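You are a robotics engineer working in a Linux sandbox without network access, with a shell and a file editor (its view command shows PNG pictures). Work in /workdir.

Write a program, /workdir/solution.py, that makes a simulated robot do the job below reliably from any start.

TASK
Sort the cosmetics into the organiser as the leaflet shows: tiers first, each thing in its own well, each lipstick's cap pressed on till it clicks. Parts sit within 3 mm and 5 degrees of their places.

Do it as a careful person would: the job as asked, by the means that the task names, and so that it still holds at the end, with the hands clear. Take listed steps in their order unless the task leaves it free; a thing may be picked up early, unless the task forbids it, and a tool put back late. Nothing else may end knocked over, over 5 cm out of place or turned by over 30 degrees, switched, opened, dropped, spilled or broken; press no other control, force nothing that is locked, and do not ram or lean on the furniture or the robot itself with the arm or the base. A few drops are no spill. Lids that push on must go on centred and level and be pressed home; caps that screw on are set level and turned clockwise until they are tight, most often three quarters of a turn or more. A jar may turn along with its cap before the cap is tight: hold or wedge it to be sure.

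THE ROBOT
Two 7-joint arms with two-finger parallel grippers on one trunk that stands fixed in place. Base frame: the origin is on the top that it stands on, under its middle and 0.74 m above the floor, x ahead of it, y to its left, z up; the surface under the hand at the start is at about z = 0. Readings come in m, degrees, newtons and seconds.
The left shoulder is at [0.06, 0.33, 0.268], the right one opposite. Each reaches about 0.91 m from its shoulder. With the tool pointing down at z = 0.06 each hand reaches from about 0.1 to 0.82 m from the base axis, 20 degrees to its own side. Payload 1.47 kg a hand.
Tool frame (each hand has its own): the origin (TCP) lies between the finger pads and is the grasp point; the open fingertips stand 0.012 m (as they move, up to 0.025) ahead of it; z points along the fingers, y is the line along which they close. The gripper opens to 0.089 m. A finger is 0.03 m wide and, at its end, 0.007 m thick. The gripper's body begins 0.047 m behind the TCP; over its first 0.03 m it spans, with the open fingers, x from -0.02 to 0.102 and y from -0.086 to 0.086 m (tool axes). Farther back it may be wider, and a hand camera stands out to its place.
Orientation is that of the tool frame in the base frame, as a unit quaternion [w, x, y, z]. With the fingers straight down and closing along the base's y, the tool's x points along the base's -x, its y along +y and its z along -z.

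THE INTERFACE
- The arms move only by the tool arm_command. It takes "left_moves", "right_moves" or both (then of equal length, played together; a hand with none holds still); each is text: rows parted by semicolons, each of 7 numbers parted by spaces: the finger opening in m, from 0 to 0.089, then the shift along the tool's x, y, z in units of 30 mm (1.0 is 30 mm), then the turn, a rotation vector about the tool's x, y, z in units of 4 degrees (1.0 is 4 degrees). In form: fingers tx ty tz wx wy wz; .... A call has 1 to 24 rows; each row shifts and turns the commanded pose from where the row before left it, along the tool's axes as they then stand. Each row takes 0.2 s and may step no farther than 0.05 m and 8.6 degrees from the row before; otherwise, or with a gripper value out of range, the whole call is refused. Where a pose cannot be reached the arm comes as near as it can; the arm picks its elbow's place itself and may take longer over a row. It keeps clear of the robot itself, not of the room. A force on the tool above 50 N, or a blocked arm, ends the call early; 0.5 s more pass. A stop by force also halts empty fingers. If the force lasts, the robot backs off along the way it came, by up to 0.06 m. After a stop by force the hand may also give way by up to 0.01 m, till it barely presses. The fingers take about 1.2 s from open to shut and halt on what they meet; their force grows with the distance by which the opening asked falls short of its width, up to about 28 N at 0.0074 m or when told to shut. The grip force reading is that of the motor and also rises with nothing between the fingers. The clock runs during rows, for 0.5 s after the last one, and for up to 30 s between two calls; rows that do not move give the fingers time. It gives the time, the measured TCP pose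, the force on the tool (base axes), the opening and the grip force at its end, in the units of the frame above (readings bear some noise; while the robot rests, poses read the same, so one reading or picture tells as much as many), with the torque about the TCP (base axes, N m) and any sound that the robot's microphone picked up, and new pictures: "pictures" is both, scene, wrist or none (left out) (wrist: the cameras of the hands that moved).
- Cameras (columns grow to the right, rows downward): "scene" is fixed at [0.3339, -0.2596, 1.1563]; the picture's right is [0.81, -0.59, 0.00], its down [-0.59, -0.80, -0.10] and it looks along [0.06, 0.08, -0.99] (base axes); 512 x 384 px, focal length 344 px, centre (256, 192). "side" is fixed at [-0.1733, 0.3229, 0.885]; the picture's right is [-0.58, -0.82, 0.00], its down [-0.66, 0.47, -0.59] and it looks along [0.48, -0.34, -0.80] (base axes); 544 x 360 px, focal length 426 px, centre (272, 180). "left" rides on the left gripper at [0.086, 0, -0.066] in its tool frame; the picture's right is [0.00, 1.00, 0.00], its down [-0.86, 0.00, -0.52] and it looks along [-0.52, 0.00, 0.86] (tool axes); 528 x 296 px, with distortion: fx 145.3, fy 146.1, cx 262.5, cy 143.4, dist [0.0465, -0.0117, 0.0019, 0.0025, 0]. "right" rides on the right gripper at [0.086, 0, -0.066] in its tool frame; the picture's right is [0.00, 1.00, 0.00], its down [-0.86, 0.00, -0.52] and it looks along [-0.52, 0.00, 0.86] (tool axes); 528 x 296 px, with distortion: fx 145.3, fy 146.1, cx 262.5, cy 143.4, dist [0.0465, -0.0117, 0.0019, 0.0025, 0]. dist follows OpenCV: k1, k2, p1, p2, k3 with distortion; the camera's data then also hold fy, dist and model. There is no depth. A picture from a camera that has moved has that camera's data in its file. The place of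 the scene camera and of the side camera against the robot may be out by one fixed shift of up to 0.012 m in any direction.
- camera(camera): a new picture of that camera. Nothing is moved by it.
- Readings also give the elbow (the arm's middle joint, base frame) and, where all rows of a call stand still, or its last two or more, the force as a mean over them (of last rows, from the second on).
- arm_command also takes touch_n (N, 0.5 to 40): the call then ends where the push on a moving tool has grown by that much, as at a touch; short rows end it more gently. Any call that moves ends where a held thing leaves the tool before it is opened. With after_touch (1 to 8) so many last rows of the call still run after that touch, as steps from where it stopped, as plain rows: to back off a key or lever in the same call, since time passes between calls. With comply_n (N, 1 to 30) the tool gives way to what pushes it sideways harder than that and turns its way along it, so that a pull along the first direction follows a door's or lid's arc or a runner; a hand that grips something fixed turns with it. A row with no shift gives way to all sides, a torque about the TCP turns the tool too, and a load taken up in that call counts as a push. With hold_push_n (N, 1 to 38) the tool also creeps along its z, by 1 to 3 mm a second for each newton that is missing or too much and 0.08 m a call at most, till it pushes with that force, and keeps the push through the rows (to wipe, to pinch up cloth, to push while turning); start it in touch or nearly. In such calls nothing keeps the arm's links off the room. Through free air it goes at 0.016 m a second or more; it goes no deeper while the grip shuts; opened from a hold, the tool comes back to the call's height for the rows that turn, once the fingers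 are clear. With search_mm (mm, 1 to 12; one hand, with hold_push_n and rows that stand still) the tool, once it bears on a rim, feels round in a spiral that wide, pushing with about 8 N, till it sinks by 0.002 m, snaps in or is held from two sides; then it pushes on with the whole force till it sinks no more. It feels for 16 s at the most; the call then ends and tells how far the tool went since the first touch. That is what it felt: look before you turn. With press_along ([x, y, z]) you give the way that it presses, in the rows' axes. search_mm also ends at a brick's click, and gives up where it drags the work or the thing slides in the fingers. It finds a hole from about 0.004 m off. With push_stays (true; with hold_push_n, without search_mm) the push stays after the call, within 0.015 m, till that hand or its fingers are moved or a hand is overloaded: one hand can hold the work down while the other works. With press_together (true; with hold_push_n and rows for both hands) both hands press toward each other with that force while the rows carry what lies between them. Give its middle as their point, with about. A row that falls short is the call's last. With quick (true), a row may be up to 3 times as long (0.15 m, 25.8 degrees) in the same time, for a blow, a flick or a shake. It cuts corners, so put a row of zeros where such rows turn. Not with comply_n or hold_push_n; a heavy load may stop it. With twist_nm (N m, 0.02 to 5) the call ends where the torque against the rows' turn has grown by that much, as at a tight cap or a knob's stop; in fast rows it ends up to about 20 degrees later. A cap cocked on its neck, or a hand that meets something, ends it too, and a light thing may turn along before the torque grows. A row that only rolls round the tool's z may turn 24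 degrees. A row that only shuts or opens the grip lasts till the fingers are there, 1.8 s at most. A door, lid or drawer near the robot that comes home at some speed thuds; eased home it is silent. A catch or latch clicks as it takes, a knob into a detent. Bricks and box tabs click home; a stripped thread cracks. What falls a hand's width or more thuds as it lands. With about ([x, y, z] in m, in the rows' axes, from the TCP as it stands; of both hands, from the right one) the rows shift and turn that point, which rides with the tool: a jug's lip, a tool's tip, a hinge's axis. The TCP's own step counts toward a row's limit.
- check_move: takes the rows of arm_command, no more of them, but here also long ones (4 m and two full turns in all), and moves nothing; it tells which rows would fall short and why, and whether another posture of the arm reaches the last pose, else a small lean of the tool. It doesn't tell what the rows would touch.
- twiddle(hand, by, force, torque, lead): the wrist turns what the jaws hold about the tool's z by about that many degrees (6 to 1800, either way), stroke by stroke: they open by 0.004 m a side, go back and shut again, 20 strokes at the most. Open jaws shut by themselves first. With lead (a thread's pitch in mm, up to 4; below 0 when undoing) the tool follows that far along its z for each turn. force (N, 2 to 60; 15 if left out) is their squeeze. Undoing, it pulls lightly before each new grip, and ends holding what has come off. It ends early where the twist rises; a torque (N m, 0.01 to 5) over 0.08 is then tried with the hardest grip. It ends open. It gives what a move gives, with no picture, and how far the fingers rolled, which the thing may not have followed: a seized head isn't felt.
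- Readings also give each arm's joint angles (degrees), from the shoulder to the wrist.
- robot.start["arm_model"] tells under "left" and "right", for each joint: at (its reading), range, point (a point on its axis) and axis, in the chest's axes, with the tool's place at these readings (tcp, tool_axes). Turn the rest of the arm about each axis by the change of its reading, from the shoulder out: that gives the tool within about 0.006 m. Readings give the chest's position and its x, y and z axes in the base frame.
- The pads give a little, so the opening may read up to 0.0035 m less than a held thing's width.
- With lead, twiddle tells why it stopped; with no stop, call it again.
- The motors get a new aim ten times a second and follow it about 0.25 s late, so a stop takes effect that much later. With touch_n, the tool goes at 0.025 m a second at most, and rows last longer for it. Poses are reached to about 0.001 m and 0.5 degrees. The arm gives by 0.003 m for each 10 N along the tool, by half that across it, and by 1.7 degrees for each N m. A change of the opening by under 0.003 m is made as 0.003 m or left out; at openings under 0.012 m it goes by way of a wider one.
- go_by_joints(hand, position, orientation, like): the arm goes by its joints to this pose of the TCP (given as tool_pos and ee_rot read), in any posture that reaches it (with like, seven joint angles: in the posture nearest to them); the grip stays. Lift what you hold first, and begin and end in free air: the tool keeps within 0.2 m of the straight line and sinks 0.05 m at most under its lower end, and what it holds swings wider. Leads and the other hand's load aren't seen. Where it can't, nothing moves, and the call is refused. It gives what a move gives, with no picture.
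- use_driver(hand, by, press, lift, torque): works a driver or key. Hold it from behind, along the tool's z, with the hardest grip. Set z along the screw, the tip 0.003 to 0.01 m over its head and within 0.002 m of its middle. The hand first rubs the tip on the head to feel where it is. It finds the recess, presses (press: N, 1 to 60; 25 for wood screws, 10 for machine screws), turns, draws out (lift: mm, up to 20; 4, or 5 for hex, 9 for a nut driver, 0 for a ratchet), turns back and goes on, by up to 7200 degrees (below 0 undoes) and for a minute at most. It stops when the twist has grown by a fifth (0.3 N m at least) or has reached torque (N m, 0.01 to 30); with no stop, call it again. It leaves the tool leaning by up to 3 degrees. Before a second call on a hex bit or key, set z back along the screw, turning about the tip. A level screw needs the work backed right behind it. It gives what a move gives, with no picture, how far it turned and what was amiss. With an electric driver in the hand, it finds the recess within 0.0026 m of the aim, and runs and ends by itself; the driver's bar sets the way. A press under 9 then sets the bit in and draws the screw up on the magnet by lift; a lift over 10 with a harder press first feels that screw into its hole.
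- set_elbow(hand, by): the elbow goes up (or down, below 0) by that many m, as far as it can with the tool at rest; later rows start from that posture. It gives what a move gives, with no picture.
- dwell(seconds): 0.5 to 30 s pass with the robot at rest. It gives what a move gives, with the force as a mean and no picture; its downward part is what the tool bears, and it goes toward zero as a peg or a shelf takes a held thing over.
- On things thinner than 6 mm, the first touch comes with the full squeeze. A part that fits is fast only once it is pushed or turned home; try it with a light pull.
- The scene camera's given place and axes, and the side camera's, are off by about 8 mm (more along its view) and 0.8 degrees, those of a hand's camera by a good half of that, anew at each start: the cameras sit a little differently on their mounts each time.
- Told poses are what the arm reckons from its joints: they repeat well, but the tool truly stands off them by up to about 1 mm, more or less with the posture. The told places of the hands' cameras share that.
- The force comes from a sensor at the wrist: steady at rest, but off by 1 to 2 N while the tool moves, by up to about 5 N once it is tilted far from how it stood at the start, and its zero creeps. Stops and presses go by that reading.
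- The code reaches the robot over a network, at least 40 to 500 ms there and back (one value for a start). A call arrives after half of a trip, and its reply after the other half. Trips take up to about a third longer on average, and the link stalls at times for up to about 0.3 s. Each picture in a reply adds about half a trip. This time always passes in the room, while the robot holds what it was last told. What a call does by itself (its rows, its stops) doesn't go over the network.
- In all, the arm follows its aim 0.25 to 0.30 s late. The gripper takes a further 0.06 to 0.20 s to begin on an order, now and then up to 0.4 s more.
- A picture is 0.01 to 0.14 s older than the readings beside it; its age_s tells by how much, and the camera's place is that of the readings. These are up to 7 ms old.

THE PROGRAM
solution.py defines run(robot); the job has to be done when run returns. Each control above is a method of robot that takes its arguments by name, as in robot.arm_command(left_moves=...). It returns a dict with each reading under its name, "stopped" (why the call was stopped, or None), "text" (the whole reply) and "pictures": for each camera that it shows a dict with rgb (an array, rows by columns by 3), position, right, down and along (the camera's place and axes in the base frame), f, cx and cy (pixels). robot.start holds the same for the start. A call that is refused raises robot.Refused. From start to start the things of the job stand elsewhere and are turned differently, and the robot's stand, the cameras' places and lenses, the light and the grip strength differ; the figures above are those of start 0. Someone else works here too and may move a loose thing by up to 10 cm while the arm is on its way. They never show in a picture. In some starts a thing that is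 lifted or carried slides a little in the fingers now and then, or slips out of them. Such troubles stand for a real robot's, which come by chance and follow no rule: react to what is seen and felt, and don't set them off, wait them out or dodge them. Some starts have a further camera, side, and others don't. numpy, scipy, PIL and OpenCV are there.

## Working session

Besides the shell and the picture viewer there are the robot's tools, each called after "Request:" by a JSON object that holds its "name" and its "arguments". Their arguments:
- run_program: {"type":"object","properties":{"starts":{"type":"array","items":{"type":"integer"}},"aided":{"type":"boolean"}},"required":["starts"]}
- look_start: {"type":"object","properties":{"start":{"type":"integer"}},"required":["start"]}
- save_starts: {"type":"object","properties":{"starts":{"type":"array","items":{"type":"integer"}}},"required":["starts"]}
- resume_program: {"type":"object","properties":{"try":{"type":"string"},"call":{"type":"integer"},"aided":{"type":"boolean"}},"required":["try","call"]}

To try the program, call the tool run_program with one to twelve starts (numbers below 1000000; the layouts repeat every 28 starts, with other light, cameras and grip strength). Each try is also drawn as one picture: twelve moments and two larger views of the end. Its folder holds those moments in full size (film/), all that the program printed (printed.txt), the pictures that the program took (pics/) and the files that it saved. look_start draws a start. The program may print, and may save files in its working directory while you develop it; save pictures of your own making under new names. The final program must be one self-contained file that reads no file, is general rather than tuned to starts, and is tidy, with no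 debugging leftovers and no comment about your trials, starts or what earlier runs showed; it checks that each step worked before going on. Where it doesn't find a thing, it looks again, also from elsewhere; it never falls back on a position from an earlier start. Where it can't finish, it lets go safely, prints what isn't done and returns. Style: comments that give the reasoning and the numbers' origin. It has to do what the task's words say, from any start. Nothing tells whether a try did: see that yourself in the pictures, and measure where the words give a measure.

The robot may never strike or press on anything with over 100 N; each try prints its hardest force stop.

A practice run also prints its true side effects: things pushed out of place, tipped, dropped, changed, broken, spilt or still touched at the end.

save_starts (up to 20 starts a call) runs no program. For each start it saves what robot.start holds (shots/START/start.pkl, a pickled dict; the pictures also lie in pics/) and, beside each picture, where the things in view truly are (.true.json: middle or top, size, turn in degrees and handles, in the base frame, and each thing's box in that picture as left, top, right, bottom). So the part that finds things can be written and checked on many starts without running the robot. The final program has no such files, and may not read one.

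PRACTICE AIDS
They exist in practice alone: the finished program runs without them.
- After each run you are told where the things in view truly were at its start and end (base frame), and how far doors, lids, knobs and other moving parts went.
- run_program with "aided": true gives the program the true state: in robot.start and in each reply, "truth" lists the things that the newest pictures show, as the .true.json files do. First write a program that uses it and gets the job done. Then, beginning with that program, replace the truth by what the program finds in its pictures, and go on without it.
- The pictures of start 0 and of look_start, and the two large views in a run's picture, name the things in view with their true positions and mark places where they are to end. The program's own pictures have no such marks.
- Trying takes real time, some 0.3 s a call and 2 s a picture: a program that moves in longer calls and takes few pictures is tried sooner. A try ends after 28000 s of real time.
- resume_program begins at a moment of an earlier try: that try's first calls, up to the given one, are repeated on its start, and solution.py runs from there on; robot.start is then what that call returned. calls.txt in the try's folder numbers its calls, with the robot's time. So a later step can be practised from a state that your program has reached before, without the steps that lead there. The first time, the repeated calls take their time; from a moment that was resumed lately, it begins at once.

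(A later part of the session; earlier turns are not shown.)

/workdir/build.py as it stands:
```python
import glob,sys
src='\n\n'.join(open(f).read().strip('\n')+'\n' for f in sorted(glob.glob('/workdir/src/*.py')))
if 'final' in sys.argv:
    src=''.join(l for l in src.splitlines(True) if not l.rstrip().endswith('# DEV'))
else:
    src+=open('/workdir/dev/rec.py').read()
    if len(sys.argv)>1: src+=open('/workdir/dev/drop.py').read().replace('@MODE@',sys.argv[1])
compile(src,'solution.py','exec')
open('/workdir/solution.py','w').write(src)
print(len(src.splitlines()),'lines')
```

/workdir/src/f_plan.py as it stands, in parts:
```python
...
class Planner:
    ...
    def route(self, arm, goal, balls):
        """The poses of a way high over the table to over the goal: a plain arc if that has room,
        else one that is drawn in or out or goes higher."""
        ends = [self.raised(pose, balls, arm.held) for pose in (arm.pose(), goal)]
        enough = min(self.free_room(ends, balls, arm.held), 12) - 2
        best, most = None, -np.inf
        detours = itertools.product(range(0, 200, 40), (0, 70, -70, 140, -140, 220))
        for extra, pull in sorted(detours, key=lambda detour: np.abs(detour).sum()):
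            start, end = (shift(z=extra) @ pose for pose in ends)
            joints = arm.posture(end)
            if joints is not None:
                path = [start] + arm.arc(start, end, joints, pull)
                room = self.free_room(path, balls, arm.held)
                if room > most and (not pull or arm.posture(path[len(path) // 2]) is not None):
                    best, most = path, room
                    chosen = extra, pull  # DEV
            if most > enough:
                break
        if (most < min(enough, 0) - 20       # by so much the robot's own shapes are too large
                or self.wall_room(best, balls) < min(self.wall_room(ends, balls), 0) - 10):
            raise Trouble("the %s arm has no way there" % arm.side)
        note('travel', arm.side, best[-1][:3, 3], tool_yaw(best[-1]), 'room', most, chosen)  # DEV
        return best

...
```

```bash
cd /workdir/dev; OMP_NUM_THREADS=1 V=1 timeout 500 python3 p5.py 026_start55 2>&1 | sed 's/^\[[^]]*\]//' | cut -c1-300; cd ..; cat src/d_arm.py
```

```text
 [ 397. -370.  162.] [-0.5   0.29 -0.82] purp1 right 21 28 (-20, 549, -20) [  97. -105.  160.] -202.1097409149603 ['robot']
 [ 127. -201.  164.] [ 0.76 -0.31 -0.57] purp2 right 4 31 (-19, 546, -19) [ 114. -121.  165.] -202.1097409149603 ['robot']
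55 t12 <red 1 room0 (0, 0) bad0 [22.  7.]> <red 2 room0 (0, 70) bad0 [30.  7.]> <purp1 room-20 (0, 70) bad0 [30.  7.]> <purp2 room-19 (0, 70) bad0 [30.  7.]> {(0, 0): 10, (0, 70): 5, (40, 0): 5}
# ---------------------------------------------------------------------------------------------
# Arms
# ---------------------------------------------------------------------------------------------

ROW_SHIFT, ROW_TURN, ROWS_PER_CALL = 30.0, 4.0, 24    # the units and the limit of arm_command
MOST_TURN = 7.5                                        # a row may turn by 8.6
SPARE = np.array([15, 8, 15, 4, 15, 8, 15])            # kept free at the ends of each joint's range
SWIFT, EASY, FEEL, CREEP = 30, 12, 4, 1.5              # row lengths; a row takes 0.2 s
PARKED = np.array([-145, 45, 107, 95, -43, 99, 40.0])  # the upper arm leans back and outward
WRIST = shift(z=-250)
TOUCH = 5.0                                            # the force reads 2 N off while moving


class Arm:
    """One arm: its kinematics, its camera's calibration and what its hand holds."""

    def __init__(self, robot, side):
        self.robot, self.side = robot, side
        self.outward = 1 if side == "left" else -1
        self.reply = robot.start
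        model = robot.start["arm_model"][side]
        chest = make_pose(np.multiply(robot.start["chest position"], 1000),
                          np.transpose(robot.start["chest axes"]))
        self.zero, self.limits = np.array(model["at"]), np.array(model["range"])
        self.pivots = transform(chest, np.multiply(model["point"], 1000))
        self.axes = unit(np.array(model["axis"]) @ chest[:3, :3].T)
        self.tool = chest @ make_pose(np.multiply(model["tcp"], 1000),
                                      np.transpose(model["tool_axes"]))
        self.shoulder = self.pivots[0]
        self.opening = WIDEST
        self.mount, self.tint = CAMERA, np.ones(3)    # the camera's pose on the tool, its gains
        self.doubt = 9                                # pixels by which the mount may be out
        self.held, self.grip = None, None    # the body in the hand and its pose in the tool frame
        self.held_width = self.taken_from = None
        self.clicks = 0                      # how many snaps the microphone has heard

    def pose(self):
        w, x, y, z = self.reply[self.side + "_ee_rot"]
        return make_pose(np.multiply(self.reply[self.side + "_tool_pos"], 1000),
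                         Rotation.from_quat([x, y, z, w]).as_matrix())

    def width(self):
        return 1000 * self.reply[self.side + "_gripper_width"]

    def joints(self):
        return np.array(self.reply[self.side + "_joint angles"])

    def forward(self, joints):
        """The tool's pose, and each joint's pivot and axis, at these joint angles."""
        pose, pivots, axes = np.eye(4), [], []
        for pivot, axis, angle in zip(self.pivots, self.axes, joints - self.zero):
            pivots.append(transform(pose, pivot))
            axes.append(pose[:3, :3] @ axis)
            pose = pose @ shift(*pivot) @ turn(*(axis * angle)) @ shift(*-pivot)
        return pose @ self.tool, np.array(pivots), np.array(axes)

    def azimuth(self, pose):
        return heading((pose @ WRIST)[:3, 3] - self.shoulder)

    def posture(self, goal, last_joint=0.0):
        """Joint angles for a tool pose, or None where it is out of reach.

        The elbow is kept high, clear of all that stands on the table. It swings out only as far
        as it takes to keep the last joint, within half a turn of last_joint, off its stops.
        """
        joints = np.array([self.azimuth(goal) * self.axes[0, 2], -10, 0, 130, 0, 60, 0.0])
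        pose, _, axes = self.forward(joints)
        roll = heading((inverse(pose) @ goal)[:3, 0]) * (axes[6] @ pose[:3, 2])
        joints[6] = np.clip(last_joint + wrap(roll - last_joint), -160, 160)
        for _ in range(30):
            pose, pivots, axes = self.forward(joints)
            miss = np.r_[goal[:3, 3] - pose[:3, 3], 5 * rotation_vector(goal @ inverse(pose))]
            slopes = np.r_[np.radians(np.cross(axes, pose[:3, 3] - pivots)).T, 5 * axes.T]
            excess = joints - np.clip(joints, self.limits[:, 0] + SPARE, self.limits[:, 1] - SPARE)
            pull = np.array([0, 0, 0.004, 0, 0.002, 0, 0]) + 0.05 * (excess != 0)
            away = np.where(excess != 0, excess, joints)
            step = np.linalg.lstsq(np.r_[slopes, np.diag(pull), 0.003 * np.eye(7)],
                                   np.r_[miss, -pull * away, np.zeros(7)], rcond=None)[0]
            joints = np.clip(joints + step * min(1, 20 / (abs(step).max() + 1e-9)),
                             self.limits[:, 0] + 3, self.limits[:, 1] - 3)
            if abs(step).max() < 0.3:
                break
        distance, angle = gap(self.forward(joints)[0], goal)
        bent = joints[3] > 50 and joints[5] > 15      # a straight elbow or wrist loses its way
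        return joints if distance < 0.5 and angle < 0.2 and bent else None

    @staticmethod
    def line(start, goal, step):
        """Poses along a straight line, a row apart; the start is left out."""
        way, spin = goal[:3, 3] - start[:3, 3], rotation_vector(inverse(start) @ goal)
        count = int(max(np.linalg.norm(way) / step, np.linalg.norm(spin) / MOST_TURN)) + 1
        return [shift(*way * part) @ start @ turn(*spin * part)
                for part in np.arange(1, count + 1) / count]

    def arc(self, start, goal, joints, pull):
        """Poses that swing the wrist round the shoulder, rolled as the last joint allows.

        Halfway the wrist is drawn in by pull, though to no nearer than 260. A hand that leans far
        comes upright to roll, or it might get into line with the forearm, where the wrist flips.
        """
        def polar(pose):
            return np.array([np.linalg.norm((pose @ WRIST)[:2, 3] - self.shoulder[:2]),
                             self.azimuth(pose), pose[2, 3], tool_yaw(pose)])

        def pose_at(part):
            radius, azimuth, z, _ = first + part * change
            radius -= min(max(radius - 260, 0), pull * np.sin(np.pi * part) ** 0.7)
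            yaw = first[3] + change[3] * np.clip((part - begin) / (1 - end - begin), 0, 1)
            shares = [1 - 4 * part, 4 * part - 3] if begin or end else [1 - part, part]
            pose = tool_pose((0, 0, z), yaw) @ turn(*np.clip(shares, 0, 1) @ leans)
            x, y = self.shoulder[:2] + radius * turn(z=azimuth)[:2, 0] - (pose @ WRIST)[:2, 3]
            return shift(x, y) @ pose

        first, change = polar(start), polar(goal) - polar(start)
        leans = np.array([rotation_vector(inverse(tool_pose((0, 0, 0), tool_yaw(pose))) @ pose)
                          for pose in (start, goal)])
        begin, end = 0.25 * (np.linalg.norm(leans, axis=1) > 20)
        roll = (joints[6] - self.joints()[6]) * (self.axes[6] @ self.tool[:3, 2])
        change[3] = change[1] - roll + wrap(change[3] - change[1] + roll)
        fine, poses = [pose_at(part) for part in np.arange(1, 200) / 200] + [goal], [start]
        for pose, following in zip(fine, fine[1:]):
            if np.greater(gap(poses[-1], following), (SWIFT, MOST_TURN)).any():
                poses.append(pose)
        return poses[1:] + [goal]

    def rows(self, steps):
        return {self.side + "_moves": ";".join(" ".join("%.5f" % value for value in (
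            self.opening / 1000, *step[:3, 3] / ROW_SHIFT, *rotation_vector(step) / ROW_TURN))
            for step in steps)}

    def call(self, control, **arguments):
        try:
            return getattr(self.robot, control)(**arguments)
        except self.robot.Refused as refusal:
            raise Refusal("the %s arm refuses: %s" % (self.side, refusal)) from refusal

    def reaches(self, goal):
        """Whether the robot expects to get there in a line, from the posture that it has."""
        reply = self.call("check_move", **self.rows([inverse(self.pose()) @ goal]))
        return "short" not in reply["text"]

    def send(self, steps, **options):
        """One call, of steps in the tool's own frame. Returns why it was stopped, or None."""
        self.hear(self.call("arm_command", **self.rows(steps), **options))
        return self.reply["stopped"]

    def hear(self, reply):
        self.reply = reply
        self.clicks += any(word in str(reply.get("heard")) for word in ("snap", "click"))
        if self.held:
            body = self.held
            body.pose = self.pose() @ self.grip
            if "left the tool" in str(reply["stopped"]) or self.width() < 0.4 * self.held_width:
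                self.held = None
                self.fingers(self.held_width + 6)      # it may have landed between them
                raise Lost("the %s has slipped out of the fingers" % body.name, body)

    def follow(self, poses, **options):
        """Steps are reckoned from the measured pose, which takes out the arm's slack."""
        for first in range(0, len(poses), ROWS_PER_CALL):
            part = [self.pose()] + poses[first:first + ROWS_PER_CALL]
            distance, angle = gap(*part[:2])
            if distance > 49 or angle > 8.5:
                return "it fell short"
            if self.send([inverse(a) @ b for a, b in zip(part, part[1:])], **options):
                return self.reply["stopped"]
        return None

    def move(self, goal, step, **options):
        return self.follow(self.line(self.pose(), goal, step), **options)

    def feel(self, goal, step=FEEL):
        """Moves gently. Tells whether the hand met something on the way."""
        return bool(self.move(goal, step, touch_n=TOUCH))

    def lift(self, height):
        self.move(shift(z=height) @ self.pose(), EASY)

    def swing(self, poses):
        """Follows an arc in stages of 30 degrees round the shoulder.

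        The arm picks its elbow's place itself and lets it lag in a swing, till it hangs low or
        gets stuck at a joint's stop. So the elbow is brought after, stage by stage.
        """
        azimuths = [self.azimuth(pose) for pose in poses]
        stages = abs(np.subtract(azimuths, azimuths[0])) // 30
        for stage in np.unique(stages):
            stopped = self.follow([poses[k] for k in np.nonzero(stages == stage)[0]])
            if stopped:
                return stopped
            self.mend_posture(20)
        return None

    def mend_posture(self, tolerance):
        joints = self.posture(self.pose(), self.joints()[6])
        if joints is not None and abs(joints - self.joints())[2] > tolerance:
            before = self.joints()  # DEV
            self.change_posture(joints)
            note('  elbow', before[[0, 1, 2, 6]], joints[[0, 1, 2, 6]], self.joints()[[0, 1, 2, 6]])  # DEV

    def change_posture(self, joints):
        """Swings the elbow, the tool at rest. That only makes room, so a refusal is let pass."""
        x, y, z, w = Rotation.from_matrix(self.pose()[:3, :3]).as_quat().tolist()
        with contextlib.suppress(Refusal):
            self.hear(self.call("go_by_joints", hand=self.side, like=joints.tolist(),
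                                position=list(self.reply[self.side + "_tool_pos"]),
                                orientation=[w, x, y, z]))

    def align(self, goal):
        for _ in range(3):
            distance, angle = gap(self.pose(), goal)
            if distance < 0.3 and angle < 0.17 or self.feel(goal):
                break

    def stay(self, rows, **options):
        return self.send([np.eye(4)] * rows, **options)

    def push_down(self, rows, force, **options):
        """Straight down, however the tool leans."""
        self.stay(rows, hold_push_n=force, press_along=(-self.pose()[2, :3]).tolist(), **options)

    def fingers(self, opening):
        """A row that only works the grip lasts till the fingers are there."""
        if abs(min(opening, WIDEST) - self.opening) > 0.5:
            self.opening = min(opening, WIDEST)
            self.stay(3)

    def look(self):
        self.stay(1, pictures="wrist")
        return View(self)
```

```bash
cd /workdir; sed -i 's/min(enough, 0) - 20       # by so much/min(enough, 0) - 30       # by so much/' src/f_plan.py; grep -n "min(enough, 0)" src/f_plan.py; cp -r src src_031; python3 build.py final; awk 'length>100' solution.py | wc -l; grep -n "DEV\|note(\|traceback\|pickle\|open(" solution.py; python3 -c "import solution"; python3 -m pyflakes solution.py 2>&1 | head; sed -n 1,60p solution.py; free -m; ls runs | tail -5; df -h /workdir | tail -1
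```

```text
150:        if (most < min(enough, 0) - 30       # by so much the robot's own shapes are too large
2425 lines
0
python3.13: No module named pyflakes
"""Sorts the cosmetics into the organiser: tiers, then the rows from the back, then the caps.

Every thing has a small model (outline and colours). The hand cameras' pictures are searched for
it by colour, and its edges then give its place to a few tenths of a millimetre. The same models
tell which way of holding a thing leaves the fingers room. Each part goes through one loop: look,
grip, look, carry, look, feel it home, let go, look.

Lengths are in mm and angles in degrees, except where the robot is spoken to. A pose is a 4 x 4
matrix in the base frame.
"""
import contextlib
import copy
import itertools

import cv2
import numpy as np
from scipy.spatial import KDTree
from scipy.spatial.transform import Rotation


# ---------------------------------------------------------------------------------------------
# Poses
# ---------------------------------------------------------------------------------------------

def make_pose(position=(0, 0, 0), axes=None):
    pose = np.eye(4)
    pose[:3, 3] = position
    if axes is not None:
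        pose[:3, :3] = axes
    return pose


def shift(x=0.0, y=0.0, z=0.0):
    return make_pose((x, y, z))


def turn(x=0.0, y=0.0, z=0.0):
    """The pose of a rotation vector."""
    return make_pose(axes=cv2.Rodrigues(np.radians([x, y, z]))[0])


def inverse(pose):
    return make_pose(-pose[:3, 3] @ pose[:3, :3], pose[:3, :3].T)


def transform(pose, points):
    return points @ pose[:3, :3].T + pose[:3, 3]


def rotation_vector(pose):
    return np.degrees(Rotation.from_matrix(pose[:3, :3]).as_rotvec())


def heading(vector):
    return np.degrees(np.arctan2(vector[1], vector[0]))


def wrap(angle):
    return (angle + 180) % 360 - 180

               total        used        free      shared  buff/cache   available
Mem:            3984         421        3475          13         331        3563
Swap:              0           0           0
030_start107
030_start108
030_start109
030_start110
030_start111
/dev/vda        252G  6.0G   76G   8% /
```

Request:
{"name": "run_program", "arguments": {"starts": [112,113,114,115,116,117,118,119,120,121]}}

```text
start 112: the program ran to its end; ended at 2276 s after 1141 calls; force stops 0; side effects: none; picture: runs/031_start112/film.png
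truly, at the start (base frame, m): low tier middle [0.332, -0.355, 0.013], turned 3.0 degrees; lipstick middle [0.255, 0.254, 0.038], turned -75.0 degrees; lipstick middle [0.193, 0.238, 0.038], turned -75.0 degrees; lipstick middle [0.225, 0.114, 0.038], turned -75.0 degrees; glitter pot middle [0.209, 0.176, 0.022], turned -75.0 degrees; hair wax pot middle [0.241, 0.052, 0.023], turned -75.0 degrees; middle tier middle [0.351, -0.451, 0.02], turned -12.0 degrees; cologne bottle middle [0.287, 0.13, 0.039], turned -75.0 degrees; primer bottle middle [0.271, 0.192, 0.045], turned -75.0 degrees; foundation bottle middle [0.501, 0.239, 0.047], turned -87.0 degrees; cleansing milk bottle middle [0.507, 0.111, 0.046], turned -87.0 degrees; high tier middle [0.425, -0.588, 0.028], turned 163.0 degrees; hand cream tube middle [0.568, 0.178, 0.053], turned -87.0 degrees; aloe gel bottle middle [0.571, 0.114, 0.06], turned -87.0 degrees; mascara middle [0.504, 0.175, 0.052], turned -87.0 degrees; blusher brush middle [0.51, 0.047, 0.055], turned -87.0 degrees
truly, at the end (base frame, m): low tier middle [0.277, -0.16, 0.023], turned -90.0 degrees; lipstick middle [0.278, -0.062, 0.054], turned -175.0 degrees; lipstick middle [0.277, -0.111, 0.054], turned -85.0 degrees; lipstick middle [0.278, -0.16, 0.054], turned -89.0 degrees; glitter pot middle [0.277, -0.209, 0.038], turned -92.0 degrees; hair wax pot middle [0.277, -0.259, 0.039], turned -90.0 degrees; middle tier middle [0.328, -0.16, 0.03], turned -90.0 degrees; cologne bottle middle [0.327, -0.062, 0.066], turned -91.0 degrees; primer bottle middle [0.327, -0.127, 0.072], turned -97.0 degrees; foundation bottle middle [0.328, -0.193, 0.073], turned -85.0 degrees; cleansing milk bottle middle [0.327, -0.257, 0.072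], turned -90.0 degrees; high tier middle [0.379, -0.16, 0.038], turned -90.0 degrees; hand cream tube middle [0.379, -0.062, 0.093], turned -90.0 degrees; aloe gel bottle middle [0.38, -0.111, 0.1], turned -90.0 degrees; mascara middle [0.38, -0.16, 0.092], turned -90.0 degrees; blusher brush middle [0.38, -0.21, 0.095], turned -88.0 degrees
the red lipstick has slipped out of the fingers
all is in its place

start 113: the program ran to its end; ended at 2103 s after 1101 calls; force stops 0; side effects: none; picture: runs/031_start113/film.png
truly, at the start (base frame, m): low tier middle [0.376, -0.259, 0.013], turned 0.0 degrees; lipstick middle [0.322, 0.375, 0.038], turned -104.0 degrees; lipstick middle [0.26, 0.39, 0.038], turned -104.0 degrees; lipstick middle [0.229, 0.266, 0.038], turned -104.0 degrees; glitter pot middle [0.244, 0.328, 0.022], turned -104.0 degrees; hair wax pot middle [0.213, 0.204, 0.023], turned -104.0 degrees; middle tier middle [0.381, -0.324, 0.02], turned 1.0 degrees; cologne bottle middle [0.291, 0.25, 0.039], turned -104.0 degrees; primer bottle middle [0.307, 0.312, 0.045], turned -104.0 degrees; foundation bottle middle [0.453, 0.345, 0.047], turned -85.0 degrees; cleansing milk bottle middle [0.465, 0.218, 0.046], turned -85.0 degrees; high tier middle [0.404, -0.426, 0.028], turned 164.0 degrees; hand cream tube middle [0.523, 0.288, 0.053], turned -85.0 degrees; aloe gel bottle middle [0.529, 0.224, 0.06], turned -85.0 degrees; mascara middle [0.459, 0.282, 0.052], turned -85.0 degrees; blusher brush middle [0.471, 0.154, 0.055], turned -85.0 degrees
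truly, at the end (base frame, m): low tier middle [0.277, -0.06, 0.023], turned -90.0 degrees; lipstick middle [0.277, 0.038, 0.054], turned -89.0 degrees; lipstick middle [0.277, -0.011, 0.054], turned 90.0 degrees; lipstick middle [0.277, -0.06, 0.054], turned -91.0 degrees; glitter pot middle [0.276, -0.109, 0.038], turned 168.0 degrees; hair wax pot middle [0.277, -0.157, 0.039], turned -91.0 degrees; middle tier middle [0.328, -0.06, 0.03], turned -90.0 degrees; cologne bottle middle [0.327, 0.037, 0.066], turned -90.0 degrees; primer bottle middle [0.328, -0.028, 0.072], turned -90.0 degrees; foundation bottle middle [0.329, -0.093, 0.073], turned -89.0 degrees; cleansing milk bottle middle [0.329, -0.158, 0.072], turned -89.0 degrees; high tier middle [0.379, -0.06, 0.038], turned -90.0 degrees; hand cream tube middle [0.379, 0.038, 0.093], turned -91.0 degrees; aloe gel bottle middle [0.379, -0.011, 0.1], turned -91.0 degrees; mascara middle [0.378, -0.06, 0.092], turned -89.0 degrees; blusher brush middle [0.379, -0.11, 0.095], turned -90.0 degrees
the glitter isn't where it was
all is in its place

start 114: the program ran to its end; ended at 2589 s after 1187 calls; force stops 0; side effects: none; picture: runs/031_start114/film.png
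truly, at the start (base frame, m): low tier middle [0.367, -0.459, 0.013], turned -5.0 degrees; lipstick middle [0.22, 0.172, 0.038], turned -66.0 degrees; lipstick middle [0.162, 0.146, 0.038], turned -66.0 degrees; lipstick middle [0.215, 0.029, 0.038], turned -66.0 degrees; glitter pot middle [0.189, 0.087, 0.022], turned -66.0 degrees; hair wax pot middle [0.242, -0.029, 0.023], turned -66.0 degrees; middle tier middle [0.374, -0.577, 0.02], turned 13.0 degrees; cologne bottle middle [0.273, 0.056, 0.039], turned -66.0 degrees; primer bottle middle [0.247, 0.114, 0.045], turned -66.0 degrees; foundation bottle middle [0.489, 0.142, 0.047], turned -70.0 degrees; cleansing milk bottle middle [0.532, 0.022, 0.046], turned -70.0 degrees; high tier middle [0.286, -0.729, 0.028], turned -17.0 degrees; hand cream tube middle [0.571, 0.104, 0.053], turned -70.0 degrees; aloe gel bottle middle [0.593, 0.044, 0.06], turned -70.0 degrees; mascara middle [0.511, 0.082, 0.052], turned -70.0 degrees; blusher brush middle [0.554, -0.038, 0.055], turned -70.0 degrees
truly, at the end (base frame, m): low tier middle [0.277, -0.259, 0.023], turned -90.0 degrees; lipstick middle [0.276, -0.162, 0.054], turned -89.0 degrees; lipstick middle [0.276, -0.21, 0.054], turned -92.0 degrees; lipstick middle [0.276, -0.26, 0.054], turned -90.0 degrees; glitter pot middle [0.276, -0.308, 0.038], turned -91.0 degrees; hair wax pot middle [0.276, -0.357, 0.039], turned -90.0 degrees; middle tier middle [0.328, -0.26, 0.03], turned -90.0 degrees; cologne bottle middle [0.328, -0.162, 0.066], turned -90.0 degrees; primer bottle middle [0.328, -0.228, 0.072], turned -90.0 degrees; foundation bottle middle [0.328, -0.292, 0.073], turned -90.0 degrees; cleansing milk bottle middle [0.329, -0.358, 0.072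], turned -90.0 degrees; high tier middle [0.378, -0.259, 0.038], turned -90.0 degrees; hand cream tube middle [0.378, -0.161, 0.093], turned -90.0 degrees; aloe gel bottle middle [0.379, -0.211, 0.1], turned -91.0 degrees; mascara middle [0.378, -0.259, 0.092], turned -90.0 degrees; blusher brush middle [0.379, -0.308, 0.095], turned -90.0 degrees
the hand met something over the low tier
all is in its place

start 115: the program ran to its end; ended at 2318 s after 1140 calls; force stops 0; side effects: none; picture: runs/031_start115/film.png
truly, at the start (base frame, m): low tier middle [0.385, -0.366, 0.013], turned 6.0 degrees; lipstick middle [0.233, 0.249, 0.038], turned -78.0 degrees; lipstick middle [0.17, 0.236, 0.038], turned -78.0 degrees; lipstick middle [0.197, 0.111, 0.038], turned -78.0 degrees; glitter pot middle [0.183, 0.173, 0.022], turned -78.0 degrees; hair wax pot middle [0.21, 0.048, 0.023], turned -78.0 degrees; middle tier middle [0.302, -0.449, 0.02], turned 3.0 degrees; cologne bottle middle [0.259, 0.124, 0.039], turned -78.0 degrees; primer bottle middle [0.246, 0.186, 0.045], turned -78.0 degrees; foundation bottle middle [0.454, 0.294, 0.047], turned -90.0 degrees; cleansing milk bottle middle [0.454, 0.166, 0.046], turned -90.0 degrees; high tier middle [0.418, -0.566, 0.028], turned -158.0 degrees; hand cream tube middle [0.518, 0.23, 0.053], turned -90.0 degrees; aloe gel bottle middle [0.518, 0.166, 0.06], turned -90.0 degrees; mascara middle [0.454, 0.23, 0.052], turned -90.0 degrees; blusher brush middle [0.454, 0.102, 0.055], turned -90.0 degrees
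truly, at the end (base frame, m): low tier middle [0.277, -0.16, 0.023], turned -90.0 degrees; lipstick middle [0.277, -0.061, 0.054], turned -91.0 degrees; lipstick middle [0.277, -0.111, 0.054], turned -92.0 degrees; lipstick middle [0.277, -0.16, 0.054], turned -89.0 degrees; glitter pot middle [0.277, -0.209, 0.038], turned -84.0 degrees; hair wax pot middle [0.276, -0.258, 0.039], turned -89.0 degrees; middle tier middle [0.329, -0.16, 0.03], turned -90.0 degrees; cologne bottle middle [0.329, -0.063, 0.066], turned -89.0 degrees; primer bottle middle [0.329, -0.128, 0.072], turned -89.0 degrees; foundation bottle middle [0.329, -0.193, 0.073], turned -90.0 degrees; cleansing milk bottle middle [0.328, -0.258, 0.072], turned -90.0 degrees; high tier middle [0.379, -0.16, 0.038], turned -90.0 degrees; hand cream tube middle [0.379, -0.062, 0.093], turned -90.0 degrees; aloe gel bottle middle [0.379, -0.112, 0.1], turned -90.0 degrees; mascara middle [0.379, -0.161, 0.092], turned -91.0 degrees; blusher brush middle [0.379, -0.21, 0.095], turned -91.0 degrees
the low tier isn't where it was
all is in its place

start 116: the program ran to its end; ended at 2386 s after 1239 calls; force stops 0; side effects: none; picture: runs/031_start116/film.png
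truly, at the start (base frame, m): low tier middle [0.413, -0.478, 0.013], turned -2.0 degrees; lipstick middle [0.271, 0.142, 0.038], turned -107.0 degrees; lipstick middle [0.21, 0.161, 0.038], turned -107.0 degrees; lipstick middle [0.173, 0.039, 0.038], turned -107.0 degrees; glitter pot middle [0.191, 0.1, 0.022], turned -107.0 degrees; hair wax pot middle [0.154, -0.023, 0.023], turned -107.0 degrees; middle tier middle [0.412, -0.569, 0.02], turned 12.0 degrees; cologne bottle middle [0.234, 0.02, 0.039], turned -107.0 degrees; primer bottle middle [0.253, 0.081, 0.045], turned -107.0 degrees; foundation bottle middle [0.46, 0.142, 0.047], turned -76.0 degrees; cleansing milk bottle middle [0.491, 0.018, 0.046], turned -76.0 degrees; high tier middle [0.327, -0.685, 0.028], turned -177.0 degrees; hand cream tube middle [0.537, 0.095, 0.053], turned -76.0 degrees; aloe gel bottle middle [0.553, 0.033, 0.06], turned -76.0 degrees; mascara middle [0.475, 0.08, 0.052], turned -76.0 degrees; blusher brush middle [0.507, -0.044, 0.055], turned -76.0 degrees
truly, at the end (base frame, m): low tier middle [0.277, -0.26, 0.023], turned -90.0 degrees; lipstick middle [0.277, -0.162, 0.054], turned -91.0 degrees; lipstick middle [0.278, -0.211, 0.054], turned -90.0 degrees; lipstick middle [0.277, -0.259, 0.054], turned -91.0 degrees; glitter pot middle [0.278, -0.309, 0.038], turned -90.0 degrees; hair wax pot middle [0.277, -0.357, 0.039], turned -90.0 degrees; middle tier middle [0.328, -0.259, 0.03], turned -90.0 degrees; cologne bottle middle [0.328, -0.162, 0.066], turned -90.0 degrees; primer bottle middle [0.329, -0.226, 0.072], turned -91.0 degrees; foundation bottle middle [0.329, -0.293, 0.073], turned -90.0 degrees; cleansing milk bottle middle [0.329, -0.357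, 0.072], turned -90.0 degrees; high tier middle [0.379, -0.259, 0.038], turned -90.0 degrees; hand cream tube middle [0.379, -0.161, 0.093], turned -90.0 degrees; aloe gel bottle middle [0.379, -0.211, 0.1], turned -90.0 degrees; mascara middle [0.379, -0.259, 0.092], turned -91.0 degrees; blusher brush middle [0.379, -0.308, 0.095], turned -90.0 degrees
the high tier has slipped out of the fingers
all is in its place

start 117: the program ran to its end; ended at 2357 s after 1290 calls; force stops 0; side effects: none; picture: runs/031_start117/film.png
truly, at the start (base frame, m): low tier middle [0.37, -0.202, 0.013], turned 0.0 degrees; lipstick middle [0.352, 0.411, 0.038], turned -97.0 degrees; lipstick middle [0.289, 0.419, 0.038], turned -97.0 degrees; lipstick middle [0.272, 0.292, 0.038], turned -97.0 degrees; glitter pot middle [0.281, 0.355, 0.022], turned -97.0 degrees; hair wax pot middle [0.264, 0.229, 0.023], turned -97.0 degrees; middle tier middle [0.399, -0.275, 0.02], turned -5.0 degrees; cologne bottle middle [0.336, 0.284, 0.039], turned -97.0 degrees; primer bottle middle [0.344, 0.347, 0.045], turned -97.0 degrees; foundation bottle middle [0.489, 0.392, 0.047], turned -88.0 degrees; cleansing milk bottle middle [0.494, 0.264, 0.046], turned -88.0 degrees; high tier middle [0.469, -0.412, 0.028], turned 171.0 degrees; hand cream tube middle [0.555, 0.331, 0.053], turned -88.0 degrees; aloe gel bottle middle [0.558, 0.267, 0.06], turned -88.0 degrees; mascara middle [0.491, 0.328, 0.052], turned -88.0 degrees; blusher brush middle [0.496, 0.2, 0.055], turned -88.0 degrees
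truly, at the end (base frame, m): low tier middle [0.277, -0.009, 0.023], turned -90.0 degrees; lipstick middle [0.277, 0.088, 0.054], turned 170.0 degrees; lipstick middle [0.277, 0.04, 0.054], turned -91.0 degrees; lipstick middle [0.277, -0.009, 0.054], turned -90.0 degrees; glitter pot middle [0.276, -0.058, 0.038], turned -91.0 degrees; hair wax pot middle [0.276, -0.107, 0.039], turned -90.0 degrees; middle tier middle [0.328, -0.01, 0.03], turned -90.0 degrees; cologne bottle middle [0.329, 0.087, 0.066], turned -90.0 degrees; primer bottle middle [0.329, 0.022, 0.072], turned -91.0 degrees; foundation bottle middle [0.328, -0.043, 0.073], turned -89.0 degrees; cleansing milk bottle middle [0.328, -0.109, 0.072], turned -90.0 degrees; high tier middle [0.379, -0.01, 0.038], turned -90.0 degrees; hand cream tube middle [0.379, 0.089, 0.093], turned -89.0 degrees; aloe gel bottle middle [0.379, 0.04, 0.1], turned -90.0 degrees; mascara middle [0.379, -0.009, 0.092], turned -89.0 degrees; blusher brush middle [0.38, -0.059, 0.095], turned -89.0 degrees
the red lipstick has slipped out of the fingers
the red cap has slipped out of the fingers
all is in its place

start 118: the program ran to its end; ended at 2100 s after 1150 calls; force stops 0; side effects: none; picture: runs/031_start118/film.png
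truly, at the start (base frame, m): low tier middle [0.361, -0.363, 0.013], turned 7.0 degrees; lipstick middle [0.329, 0.28, 0.038], turned -88.0 degrees; lipstick middle [0.265, 0.278, 0.038], turned -88.0 degrees; lipstick middle [0.269, 0.15, 0.038], turned -88.0 degrees; glitter pot middle [0.267, 0.214, 0.022], turned -88.0 degrees; hair wax pot middle [0.272, 0.086, 0.023], turned -88.0 degrees; middle tier middle [0.246, -0.452, 0.02], turned 2.0 degrees; cologne bottle middle [0.333, 0.152, 0.039], turned -88.0 degrees; primer bottle middle [0.331, 0.216, 0.045], turned -88.0 degrees; foundation bottle middle [0.505, 0.248, 0.047], turned -76.0 degrees; cleansing milk bottle middle [0.536, 0.124, 0.046], turned -76.0 degrees; high tier middle [0.348, -0.586, 0.028], turned 154.0 degrees; hand cream tube middle [0.583, 0.201, 0.053], turned -76.0 degrees; aloe gel bottle middle [0.598, 0.139, 0.06], turned -76.0 degrees; mascara middle [0.521, 0.186, 0.052], turned -76.0 degrees; blusher brush middle [0.551, 0.061, 0.055], turned -76.0 degrees
truly, at the end (base frame, m): low tier middle [0.277, -0.159, 0.023], turned -90.0 degrees; lipstick middle [0.277, -0.061, 0.054], turned -90.0 degrees; lipstick middle [0.276, -0.11, 0.054], turned -85.0 degrees; lipstick middle [0.276, -0.159, 0.054], turned -90.0 degrees; glitter pot middle [0.277, -0.208, 0.038], turned -90.0 degrees; hair wax pot middle [0.276, -0.257, 0.039], turned -90.0 degrees; middle tier middle [0.328, -0.159, 0.03], turned -90.0 degrees; cologne bottle middle [0.328, -0.061, 0.066], turned -88.0 degrees; primer bottle middle [0.328, -0.126, 0.072], turned -88.0 degrees; foundation bottle middle [0.327, -0.192, 0.073], turned -90.0 degrees; cleansing milk bottle middle [0.327, -0.257, 0.072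], turned -89.0 degrees; high tier middle [0.379, -0.16, 0.038], turned -90.0 degrees; hand cream tube middle [0.379, -0.063, 0.093], turned -91.0 degrees; aloe gel bottle middle [0.38, -0.111, 0.1], turned -90.0 degrees; mascara middle [0.379, -0.16, 0.092], turned -91.0 degrees; blusher brush middle [0.379, -0.21, 0.095], turned -90.0 degrees
all is in its place

start 119: the program ran to its end; ended at 2579 s after 1179 calls; force stops 0; side effects: none; picture: runs/031_start119/film.png
truly, at the start (base frame, m): low tier middle [0.265, -0.197, 0.013], turned 2.0 degrees; lipstick middle [0.287, 0.427, 0.038], turned -86.0 degrees; lipstick middle [0.224, 0.422, 0.038], turned -86.0 degrees; lipstick middle [0.233, 0.294, 0.038], turned -86.0 degrees; glitter pot middle [0.228, 0.358, 0.022], turned -86.0 degrees; hair wax pot middle [0.238, 0.231, 0.023], turned -86.0 degrees; middle tier middle [0.304, -0.322, 0.02], turned 5.0 degrees; cologne bottle middle [0.297, 0.299, 0.039], turned -86.0 degrees; primer bottle middle [0.292, 0.363, 0.045], turned -86.0 degrees; foundation bottle middle [0.497, 0.424, 0.047], turned -85.0 degrees; cleansing milk bottle middle [0.509, 0.296, 0.046], turned -85.0 degrees; high tier middle [0.432, -0.418, 0.028], turned -3.0 degrees; hand cream tube middle [0.567, 0.366, 0.053], turned -85.0 degrees; aloe gel bottle middle [0.573, 0.302, 0.06], turned -85.0 degrees; mascara middle [0.503, 0.36, 0.052], turned -85.0 degrees; blusher brush middle [0.515, 0.233, 0.055], turned -85.0 degrees
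truly, at the end (base frame, m): low tier middle [0.277, -0.01, 0.023], turned -90.0 degrees; lipstick middle [0.277, 0.088, 0.054], turned -90.0 degrees; lipstick middle [0.277, 0.039, 0.054], turned 90.0 degrees; lipstick middle [0.277, -0.01, 0.054], turned -90.0 degrees; glitter pot middle [0.276, -0.059, 0.038], turned 103.0 degrees; hair wax pot middle [0.276, -0.108, 0.039], turned -91.0 degrees; middle tier middle [0.328, -0.01, 0.03], turned -90.0 degrees; cologne bottle middle [0.328, 0.088, 0.066], turned -89.0 degrees; primer bottle middle [0.328, 0.022, 0.072], turned -91.0 degrees; foundation bottle middle [0.328, -0.043, 0.073], turned -90.0 degrees; cleansing milk bottle middle [0.327, -0.108, 0.072], turned -90.0 degrees; high tier middle [0.379, -0.01, 0.038], turned -90.0 degrees; hand cream tube middle [0.38, 0.087, 0.093], turned -91.0 degrees; aloe gel bottle middle [0.379, 0.038, 0.1], turned -89.0 degrees; mascara middle [0.379, -0.011, 0.092], turned -91.0 degrees; blusher brush middle [0.379, -0.06, 0.095], turned -89.0 degrees
all is in its place

start 120: the program ran to its end; ended at 2779 s after 1268 calls; force stops 0; side effects: none; picture: runs/031_start120/film.png
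truly, at the start (base frame, m): low tier middle [0.27, -0.352, 0.013], turned 0.0 degrees; lipstick middle [0.229, 0.252, 0.038], turned -86.0 degrees; lipstick middle [0.165, 0.247, 0.038], turned -86.0 degrees; lipstick middle [0.175, 0.12, 0.038], turned -86.0 degrees; glitter pot middle [0.17, 0.183, 0.022], turned -86.0 degrees; hair wax pot middle [0.179, 0.056, 0.023], turned -86.0 degrees; middle tier middle [0.292, -0.434, 0.02], turned 10.0 degrees; cologne bottle middle [0.238, 0.125, 0.039], turned -86.0 degrees; primer bottle middle [0.233, 0.188, 0.045], turned -86.0 degrees; foundation bottle middle [0.366, 0.283, 0.047], turned -91.0 degrees; cleansing milk bottle middle [0.363, 0.155, 0.046], turned -91.0 degrees; high tier middle [0.338, -0.566, 0.028], turned -155.0 degrees; hand cream tube middle [0.429, 0.218, 0.053], turned -91.0 degrees; aloe gel bottle middle [0.427, 0.154, 0.06], turned -91.0 degrees; mascara middle [0.365, 0.219, 0.052], turned -91.0 degrees; blusher brush middle [0.362, 0.091, 0.055], turned -91.0 degrees
truly, at the end (base frame, m): low tier middle [0.177, -0.16, 0.023], turned -90.0 degrees; lipstick middle [0.229, 0.252, 0.038], turned -86.0 degrees; lipstick middle [0.165, 0.247, 0.038], turned -86.0 degrees; lipstick middle [0.174, 0.12, 0.038], turned -86.0 degrees; glitter pot middle [0.176, -0.209, 0.038], turned 135.0 degrees; hair wax pot middle [0.177, -0.258, 0.039], turned -90.0 degrees; middle tier middle [0.228, -0.159, 0.03], turned -90.0 degrees; cologne bottle middle [0.228, -0.062, 0.066], turned -90.0 degrees; primer bottle middle [0.228, -0.127, 0.072], turned -90.0 degrees; foundation bottle middle [0.228, -0.193, 0.073], turned -89.0 degrees; cleansing milk bottle middle [0.227, -0.257, 0.072],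 turned -89.0 degrees; high tier middle [0.279, -0.16, 0.038], turned -90.0 degrees; hand cream tube middle [0.279, -0.062, 0.093], turned -90.0 degrees; aloe gel bottle middle [0.279, -0.112, 0.1], turned -91.0 degrees; mascara middle [0.279, -0.159, 0.092], turned -91.0 degrees; blusher brush middle [0.279, -0.209, 0.095], turned -90.0 degrees
l short
the left arm didn't get there: it fell short
the left arm didn't get there: it fell short
the left arm didn't get there: it fell short
the left arm didn't get there: it fell short
the left arm didn't get there: it fell short
the left arm didn't get there: it fell short
the left arm didn't get there: it fell short
the left arm didn't get there: it fell short
the left arm didn't get there: it fell short
the left arm didn't get there: it fell short
the left arm didn't get there: it fell short
the left arm didn't get there: it fell short
the left arm didn't get there: it fell short
the left arm didn't get there: it fell short
the left arm didn't get there: it fell short
the left arm didn't get there: it fell short
the left arm didn't get there: it fell short
the left arm didn't get there: it fell short
the left arm didn't get there: it fell short
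the left arm didn't get there: it fell short
the left arm didn't get there: it fell short
the left arm didn't get there: it fell short
the left arm didn't get there: it fell short
the left arm didn't get there: it fell short
the left arm didn't get there: it fell short
the left arm didn't get there: it fell short
the left arm didn't get there: it fell short
the left arm didn't get there: it fell short
the left arm didn't get there: it fell short
the left arm didn't get there: it fell short
the left arm didn't get there: it fell short
the left arm didn't get there: it fell short
the left arm didn't get there: it fell short
the left arm didn't get there: it fell short
the left arm didn't get there: it fell short
the left arm didn't get there: it fell short
the left arm didn't get there: it fell short
the left arm didn't get there: it fell short
the left arm didn't get there: it fell short
the left arm didn't get there: it fell short
the left arm didn't get there: it fell short
the left arm didn't get there: it fell short
the left arm didn't get there: it fell short
the left arm didn't get there: it fell short
the left arm didn't get there: it fell short
the left arm didn't get there: it fell short
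one view is left out: the left arm didn't get there: it fell short
one view is left out: the left arm didn't get there: it fell short
one view is left out: the left arm didn't get there: it fell short
the left arm didn't get there: it fell short
the left arm didn't get there: it fell short
the left arm didn't get there: it fell short
not done: red lipstick, pink lipstick, purple lipstick, red cap, pink cap, purple cap

start 121: the program ran to its end; ended at 2451 s after 1236 calls; force stops 0; side effects: none; picture: runs/031_start121/film.png
truly, at the start (base frame, m): low tier middle [0.374, -0.263, 0.013], turned 6.0 degrees; lipstick middle [0.296, 0.34, 0.038], turned -96.0 degrees; lipstick middle [0.233, 0.347, 0.038], turned -96.0 degrees; lipstick middle [0.219, 0.219, 0.038], turned -96.0 degrees; glitter pot middle [0.226, 0.283, 0.022], turned -96.0 degrees; hair wax pot middle [0.212, 0.156, 0.023], turned -96.0 degrees; middle tier middle [0.364, -0.342, 0.02], turned 1.0 degrees; cologne bottle middle [0.283, 0.212, 0.039], turned -96.0 degrees; primer bottle middle [0.29, 0.276, 0.045], turned -96.0 degrees; foundation bottle middle [0.501, 0.388, 0.047], turned -96.0 degrees; cleansing milk bottle middle [0.488, 0.261, 0.046], turned -96.0 degrees; high tier middle [0.404, -0.44, 0.028], turned -165.0 degrees; hand cream tube middle [0.558, 0.318, 0.053], turned -96.0 degrees; aloe gel bottle middle [0.551, 0.254, 0.06], turned -96.0 degrees; mascara middle [0.494, 0.324, 0.052], turned -96.0 degrees; blusher brush middle [0.481, 0.197, 0.055], turned -96.0 degrees
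truly, at the end (base frame, m): low tier middle [0.277, -0.06, 0.023], turned -90.0 degrees; lipstick middle [0.277, 0.039, 0.054], turned -91.0 degrees; lipstick middle [0.277, -0.01, 0.054], turned 109.0 degrees; lipstick middle [0.276, -0.059, 0.054], turned -91.0 degrees; glitter pot middle [0.276, -0.108, 0.038], turned -178.0 degrees; hair wax pot middle [0.276, -0.157, 0.039], turned -90.0 degrees; middle tier middle [0.328, -0.06, 0.03], turned -90.0 degrees; cologne bottle middle [0.328, 0.039, 0.066], turned -89.0 degrees; primer bottle middle [0.328, -0.026, 0.072], turned -91.0 degrees; foundation bottle middle [0.328, -0.092, 0.073], turned -89.0 degrees; cleansing milk bottle middle [0.328, -0.158, 0.072], turned -90.0 degrees; high tier middle [0.379, -0.06, 0.038], turned -90.0 degrees; hand cream tube middle [0.378, 0.038, 0.093], turned -88.0 degrees; aloe gel bottle middle [0.379, -0.011, 0.1], turned -90.0 degrees; mascara middle [0.378, -0.06, 0.092], turned -90.0 degrees; blusher brush middle [0.379, -0.109, 0.095], turned -89.0 degrees
the red cap isn't where it was
the red cap has slipped out of the fingers
the glitter has slipped out of the fingers
all is in its place
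```

```bash
cd /workdir/runs/031_start120; ls; uniq -c printed.txt | head -20; wc -l calls.txt; head -3 calls.txt | cut -c1-300; tail -5 calls.txt | cut -c1-400
```

```text
calls.txt
film
film.png
pics
printed.txt
solution.py
     72 the left arm didn't get there: it fell short
      3 one view is left out: the left arm didn't get there: it fell short
     72 the left arm didn't get there: it fell short
      3 one view is left out: the left arm didn't get there: it fell short
      3 the left arm didn't get there: it fell short
      1 not done: red lipstick, pink lipstick, purple lipstick, red cap, pink cap, purple cap
1268 calls.txt
1 3.2 s arm_command
2 5.1 s go_by_joints
3 8.5 s arm_command
1264 2773.7 s arm_command
1265 2774.9 s arm_command
1266 2776.2 s arm_command
1267 2777.3 s arm_command
1268 2778.6 s arm_command
```

View /workdir/runs/031_start120/film.png

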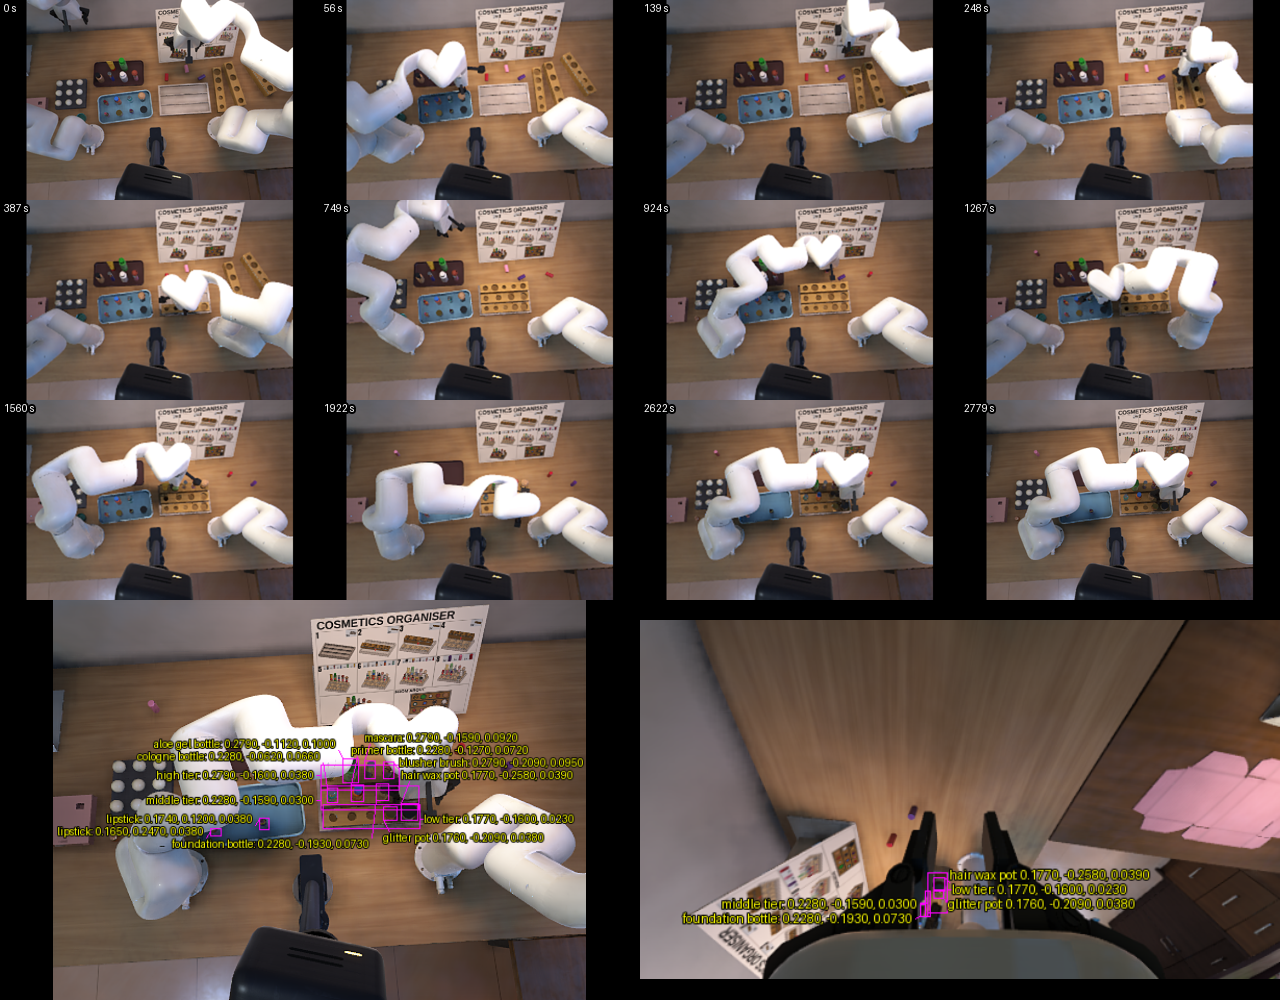

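```bash
cd /workdir/runs/031_start120; ls pics | tail -8; awk '{print $1,$2,$4}' calls.txt | sed -n '1000,1125p' | awk '{printf "%s/%s/%s ", $1,$2,substr($3,1,3)}'; echo; f=$(ls pics/*.json | tail -1); cat $f | head -c 700
```

```text
965_left.json
965_left.png
969_left.json
969_left.png
973_left.json
973_left.png
982_left.json
982_left.png
1000/2172.6/arm 1001/2176.6/arm 1002/2177.7/arm 1003/2181.9/arm 1004/2183.1/arm 1005/2187.2/arm 1006/2188.4/arm 1007/2192.4/arm 1008/2193.5/arm 1009/2197.7/arm 1010/2198.9/arm 1011/2200.2/arm 1012/2203.4/arm 1013/2204.6/arm 1014/2207.7/arm 1015/2208.9/arm 1016/2211.8/arm 1017/2212.9/arm 1018/2215.7/arm 1019/2216.9/arm 1020/2219.5/arm 1021/2220.7/arm 1022/2223.4/arm 1023/2224.5/arm 1024/2225.7/arm 1025/2229.2/arm 1026/2230.4/arm 1027/2233.9/arm 1028/2235.1/arm 1029/2238.7/arm 1030/2239.9/arm 1031/2243.7/arm 1032/2244.9/arm 1033/2249.3/arm 1034/2250.4/arm 1035/2255.3/arm 1036/2256.5/arm 1037/2257.6/arm 1038/2261.5/arm 1039/2262.6/arm 1040/2266.5/arm 1041/2267.7/arm 1042/2271.9/arm 1043/2273.0/arm 1044/2277.1/arm 1045/2278.2/arm 1046/2282.0/arm 1047/2283.2/arm 1048/2286.8/arm 1049/2287.9/arm 1050/2289.1/arm 1051/2292.7/arm 1052/2294.0/arm 1053/2295.1/arm 1054/2298.7/arm 1055/2299.9/arm 1056/2301.1/arm 1057/2304.2/arm 1058/2305.5/arm 1059/2308.7/arm 1060/2309.9/arm 1061/2313.2/arm 1062/2314.3/arm 1063/2317.8/arm 1064/2318.9/arm 1065/2320.1/arm 1066/2324.9/arm 1067/2326.0/arm 1068/2330.7/arm 1069/2331.8/arm 1070/2336.6/arm 1071/2337.7/arm 1072/2342.3/arm 1073/2343.6/arm 1074/2348.2/arm 1075/2349.4/arm 1076/2353.7/arm 1077/2354.8/arm 1078/2356.0/arm 1079/2357.1/arm 1080/2358.2/arm 1081/2359.4/arm 1082/2360.6/arm 1083/2361.7/arm 1084/2364.3/arm 1085/2365.4/arm 1086/2366.7/arm 1087/2368.0/arm 1088/2369.1/arm 1089/2373.0/arm 1090/2374.2/arm 1091/2379.3/arm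 1092/2380.4/arm 1093/2381.6/arm 1094/2385.1/arm 1095/2386.3/arm 1096/2389.9/arm 1097/2391.0/arm 1098/2394.7/arm 1099/2395.9/arm 1100/2399.7/arm 1101/2400.8/arm 1102/2401.9/arm 1103/2405.0/arm 1104/2406.1/arm 1105/2409.6/arm 1106/2410.8/arm 1107/2413.9/arm 1108/2415.1/arm 1109/2418.2/arm 1110/2419.3/arm 1111/2422.3/arm 1112/2423.4/arm 1113/2427.0/arm 1114/2428.2/arm 1115/2429.4/arm 1116/2430.5/arm 1117/2435.5/arm 1118/2436.8/arm 1119/2438.0/arm 1120/2442.5/arm 1121/2443.7/arm 1122/2448.2/arm 1123/2449.3/arm 1124/2454.0/arm 1125/2455.1/arm 
{"position": [0.1177, -0.2564, 0.2355], "right": [-0.0047, 0.9998, -0.0188], "down": [0.9667, 0.0094, 0.2558], "along": [0.2559, -0.017, -0.9666], "f": 145.3, "cx": 262.5, "cy": 143.4, "fy": 146.1, "dist": [0.0465, -0.0117, 0.0019, 0.0025, 0], "model": "radial", "age_s": 0.035}
```

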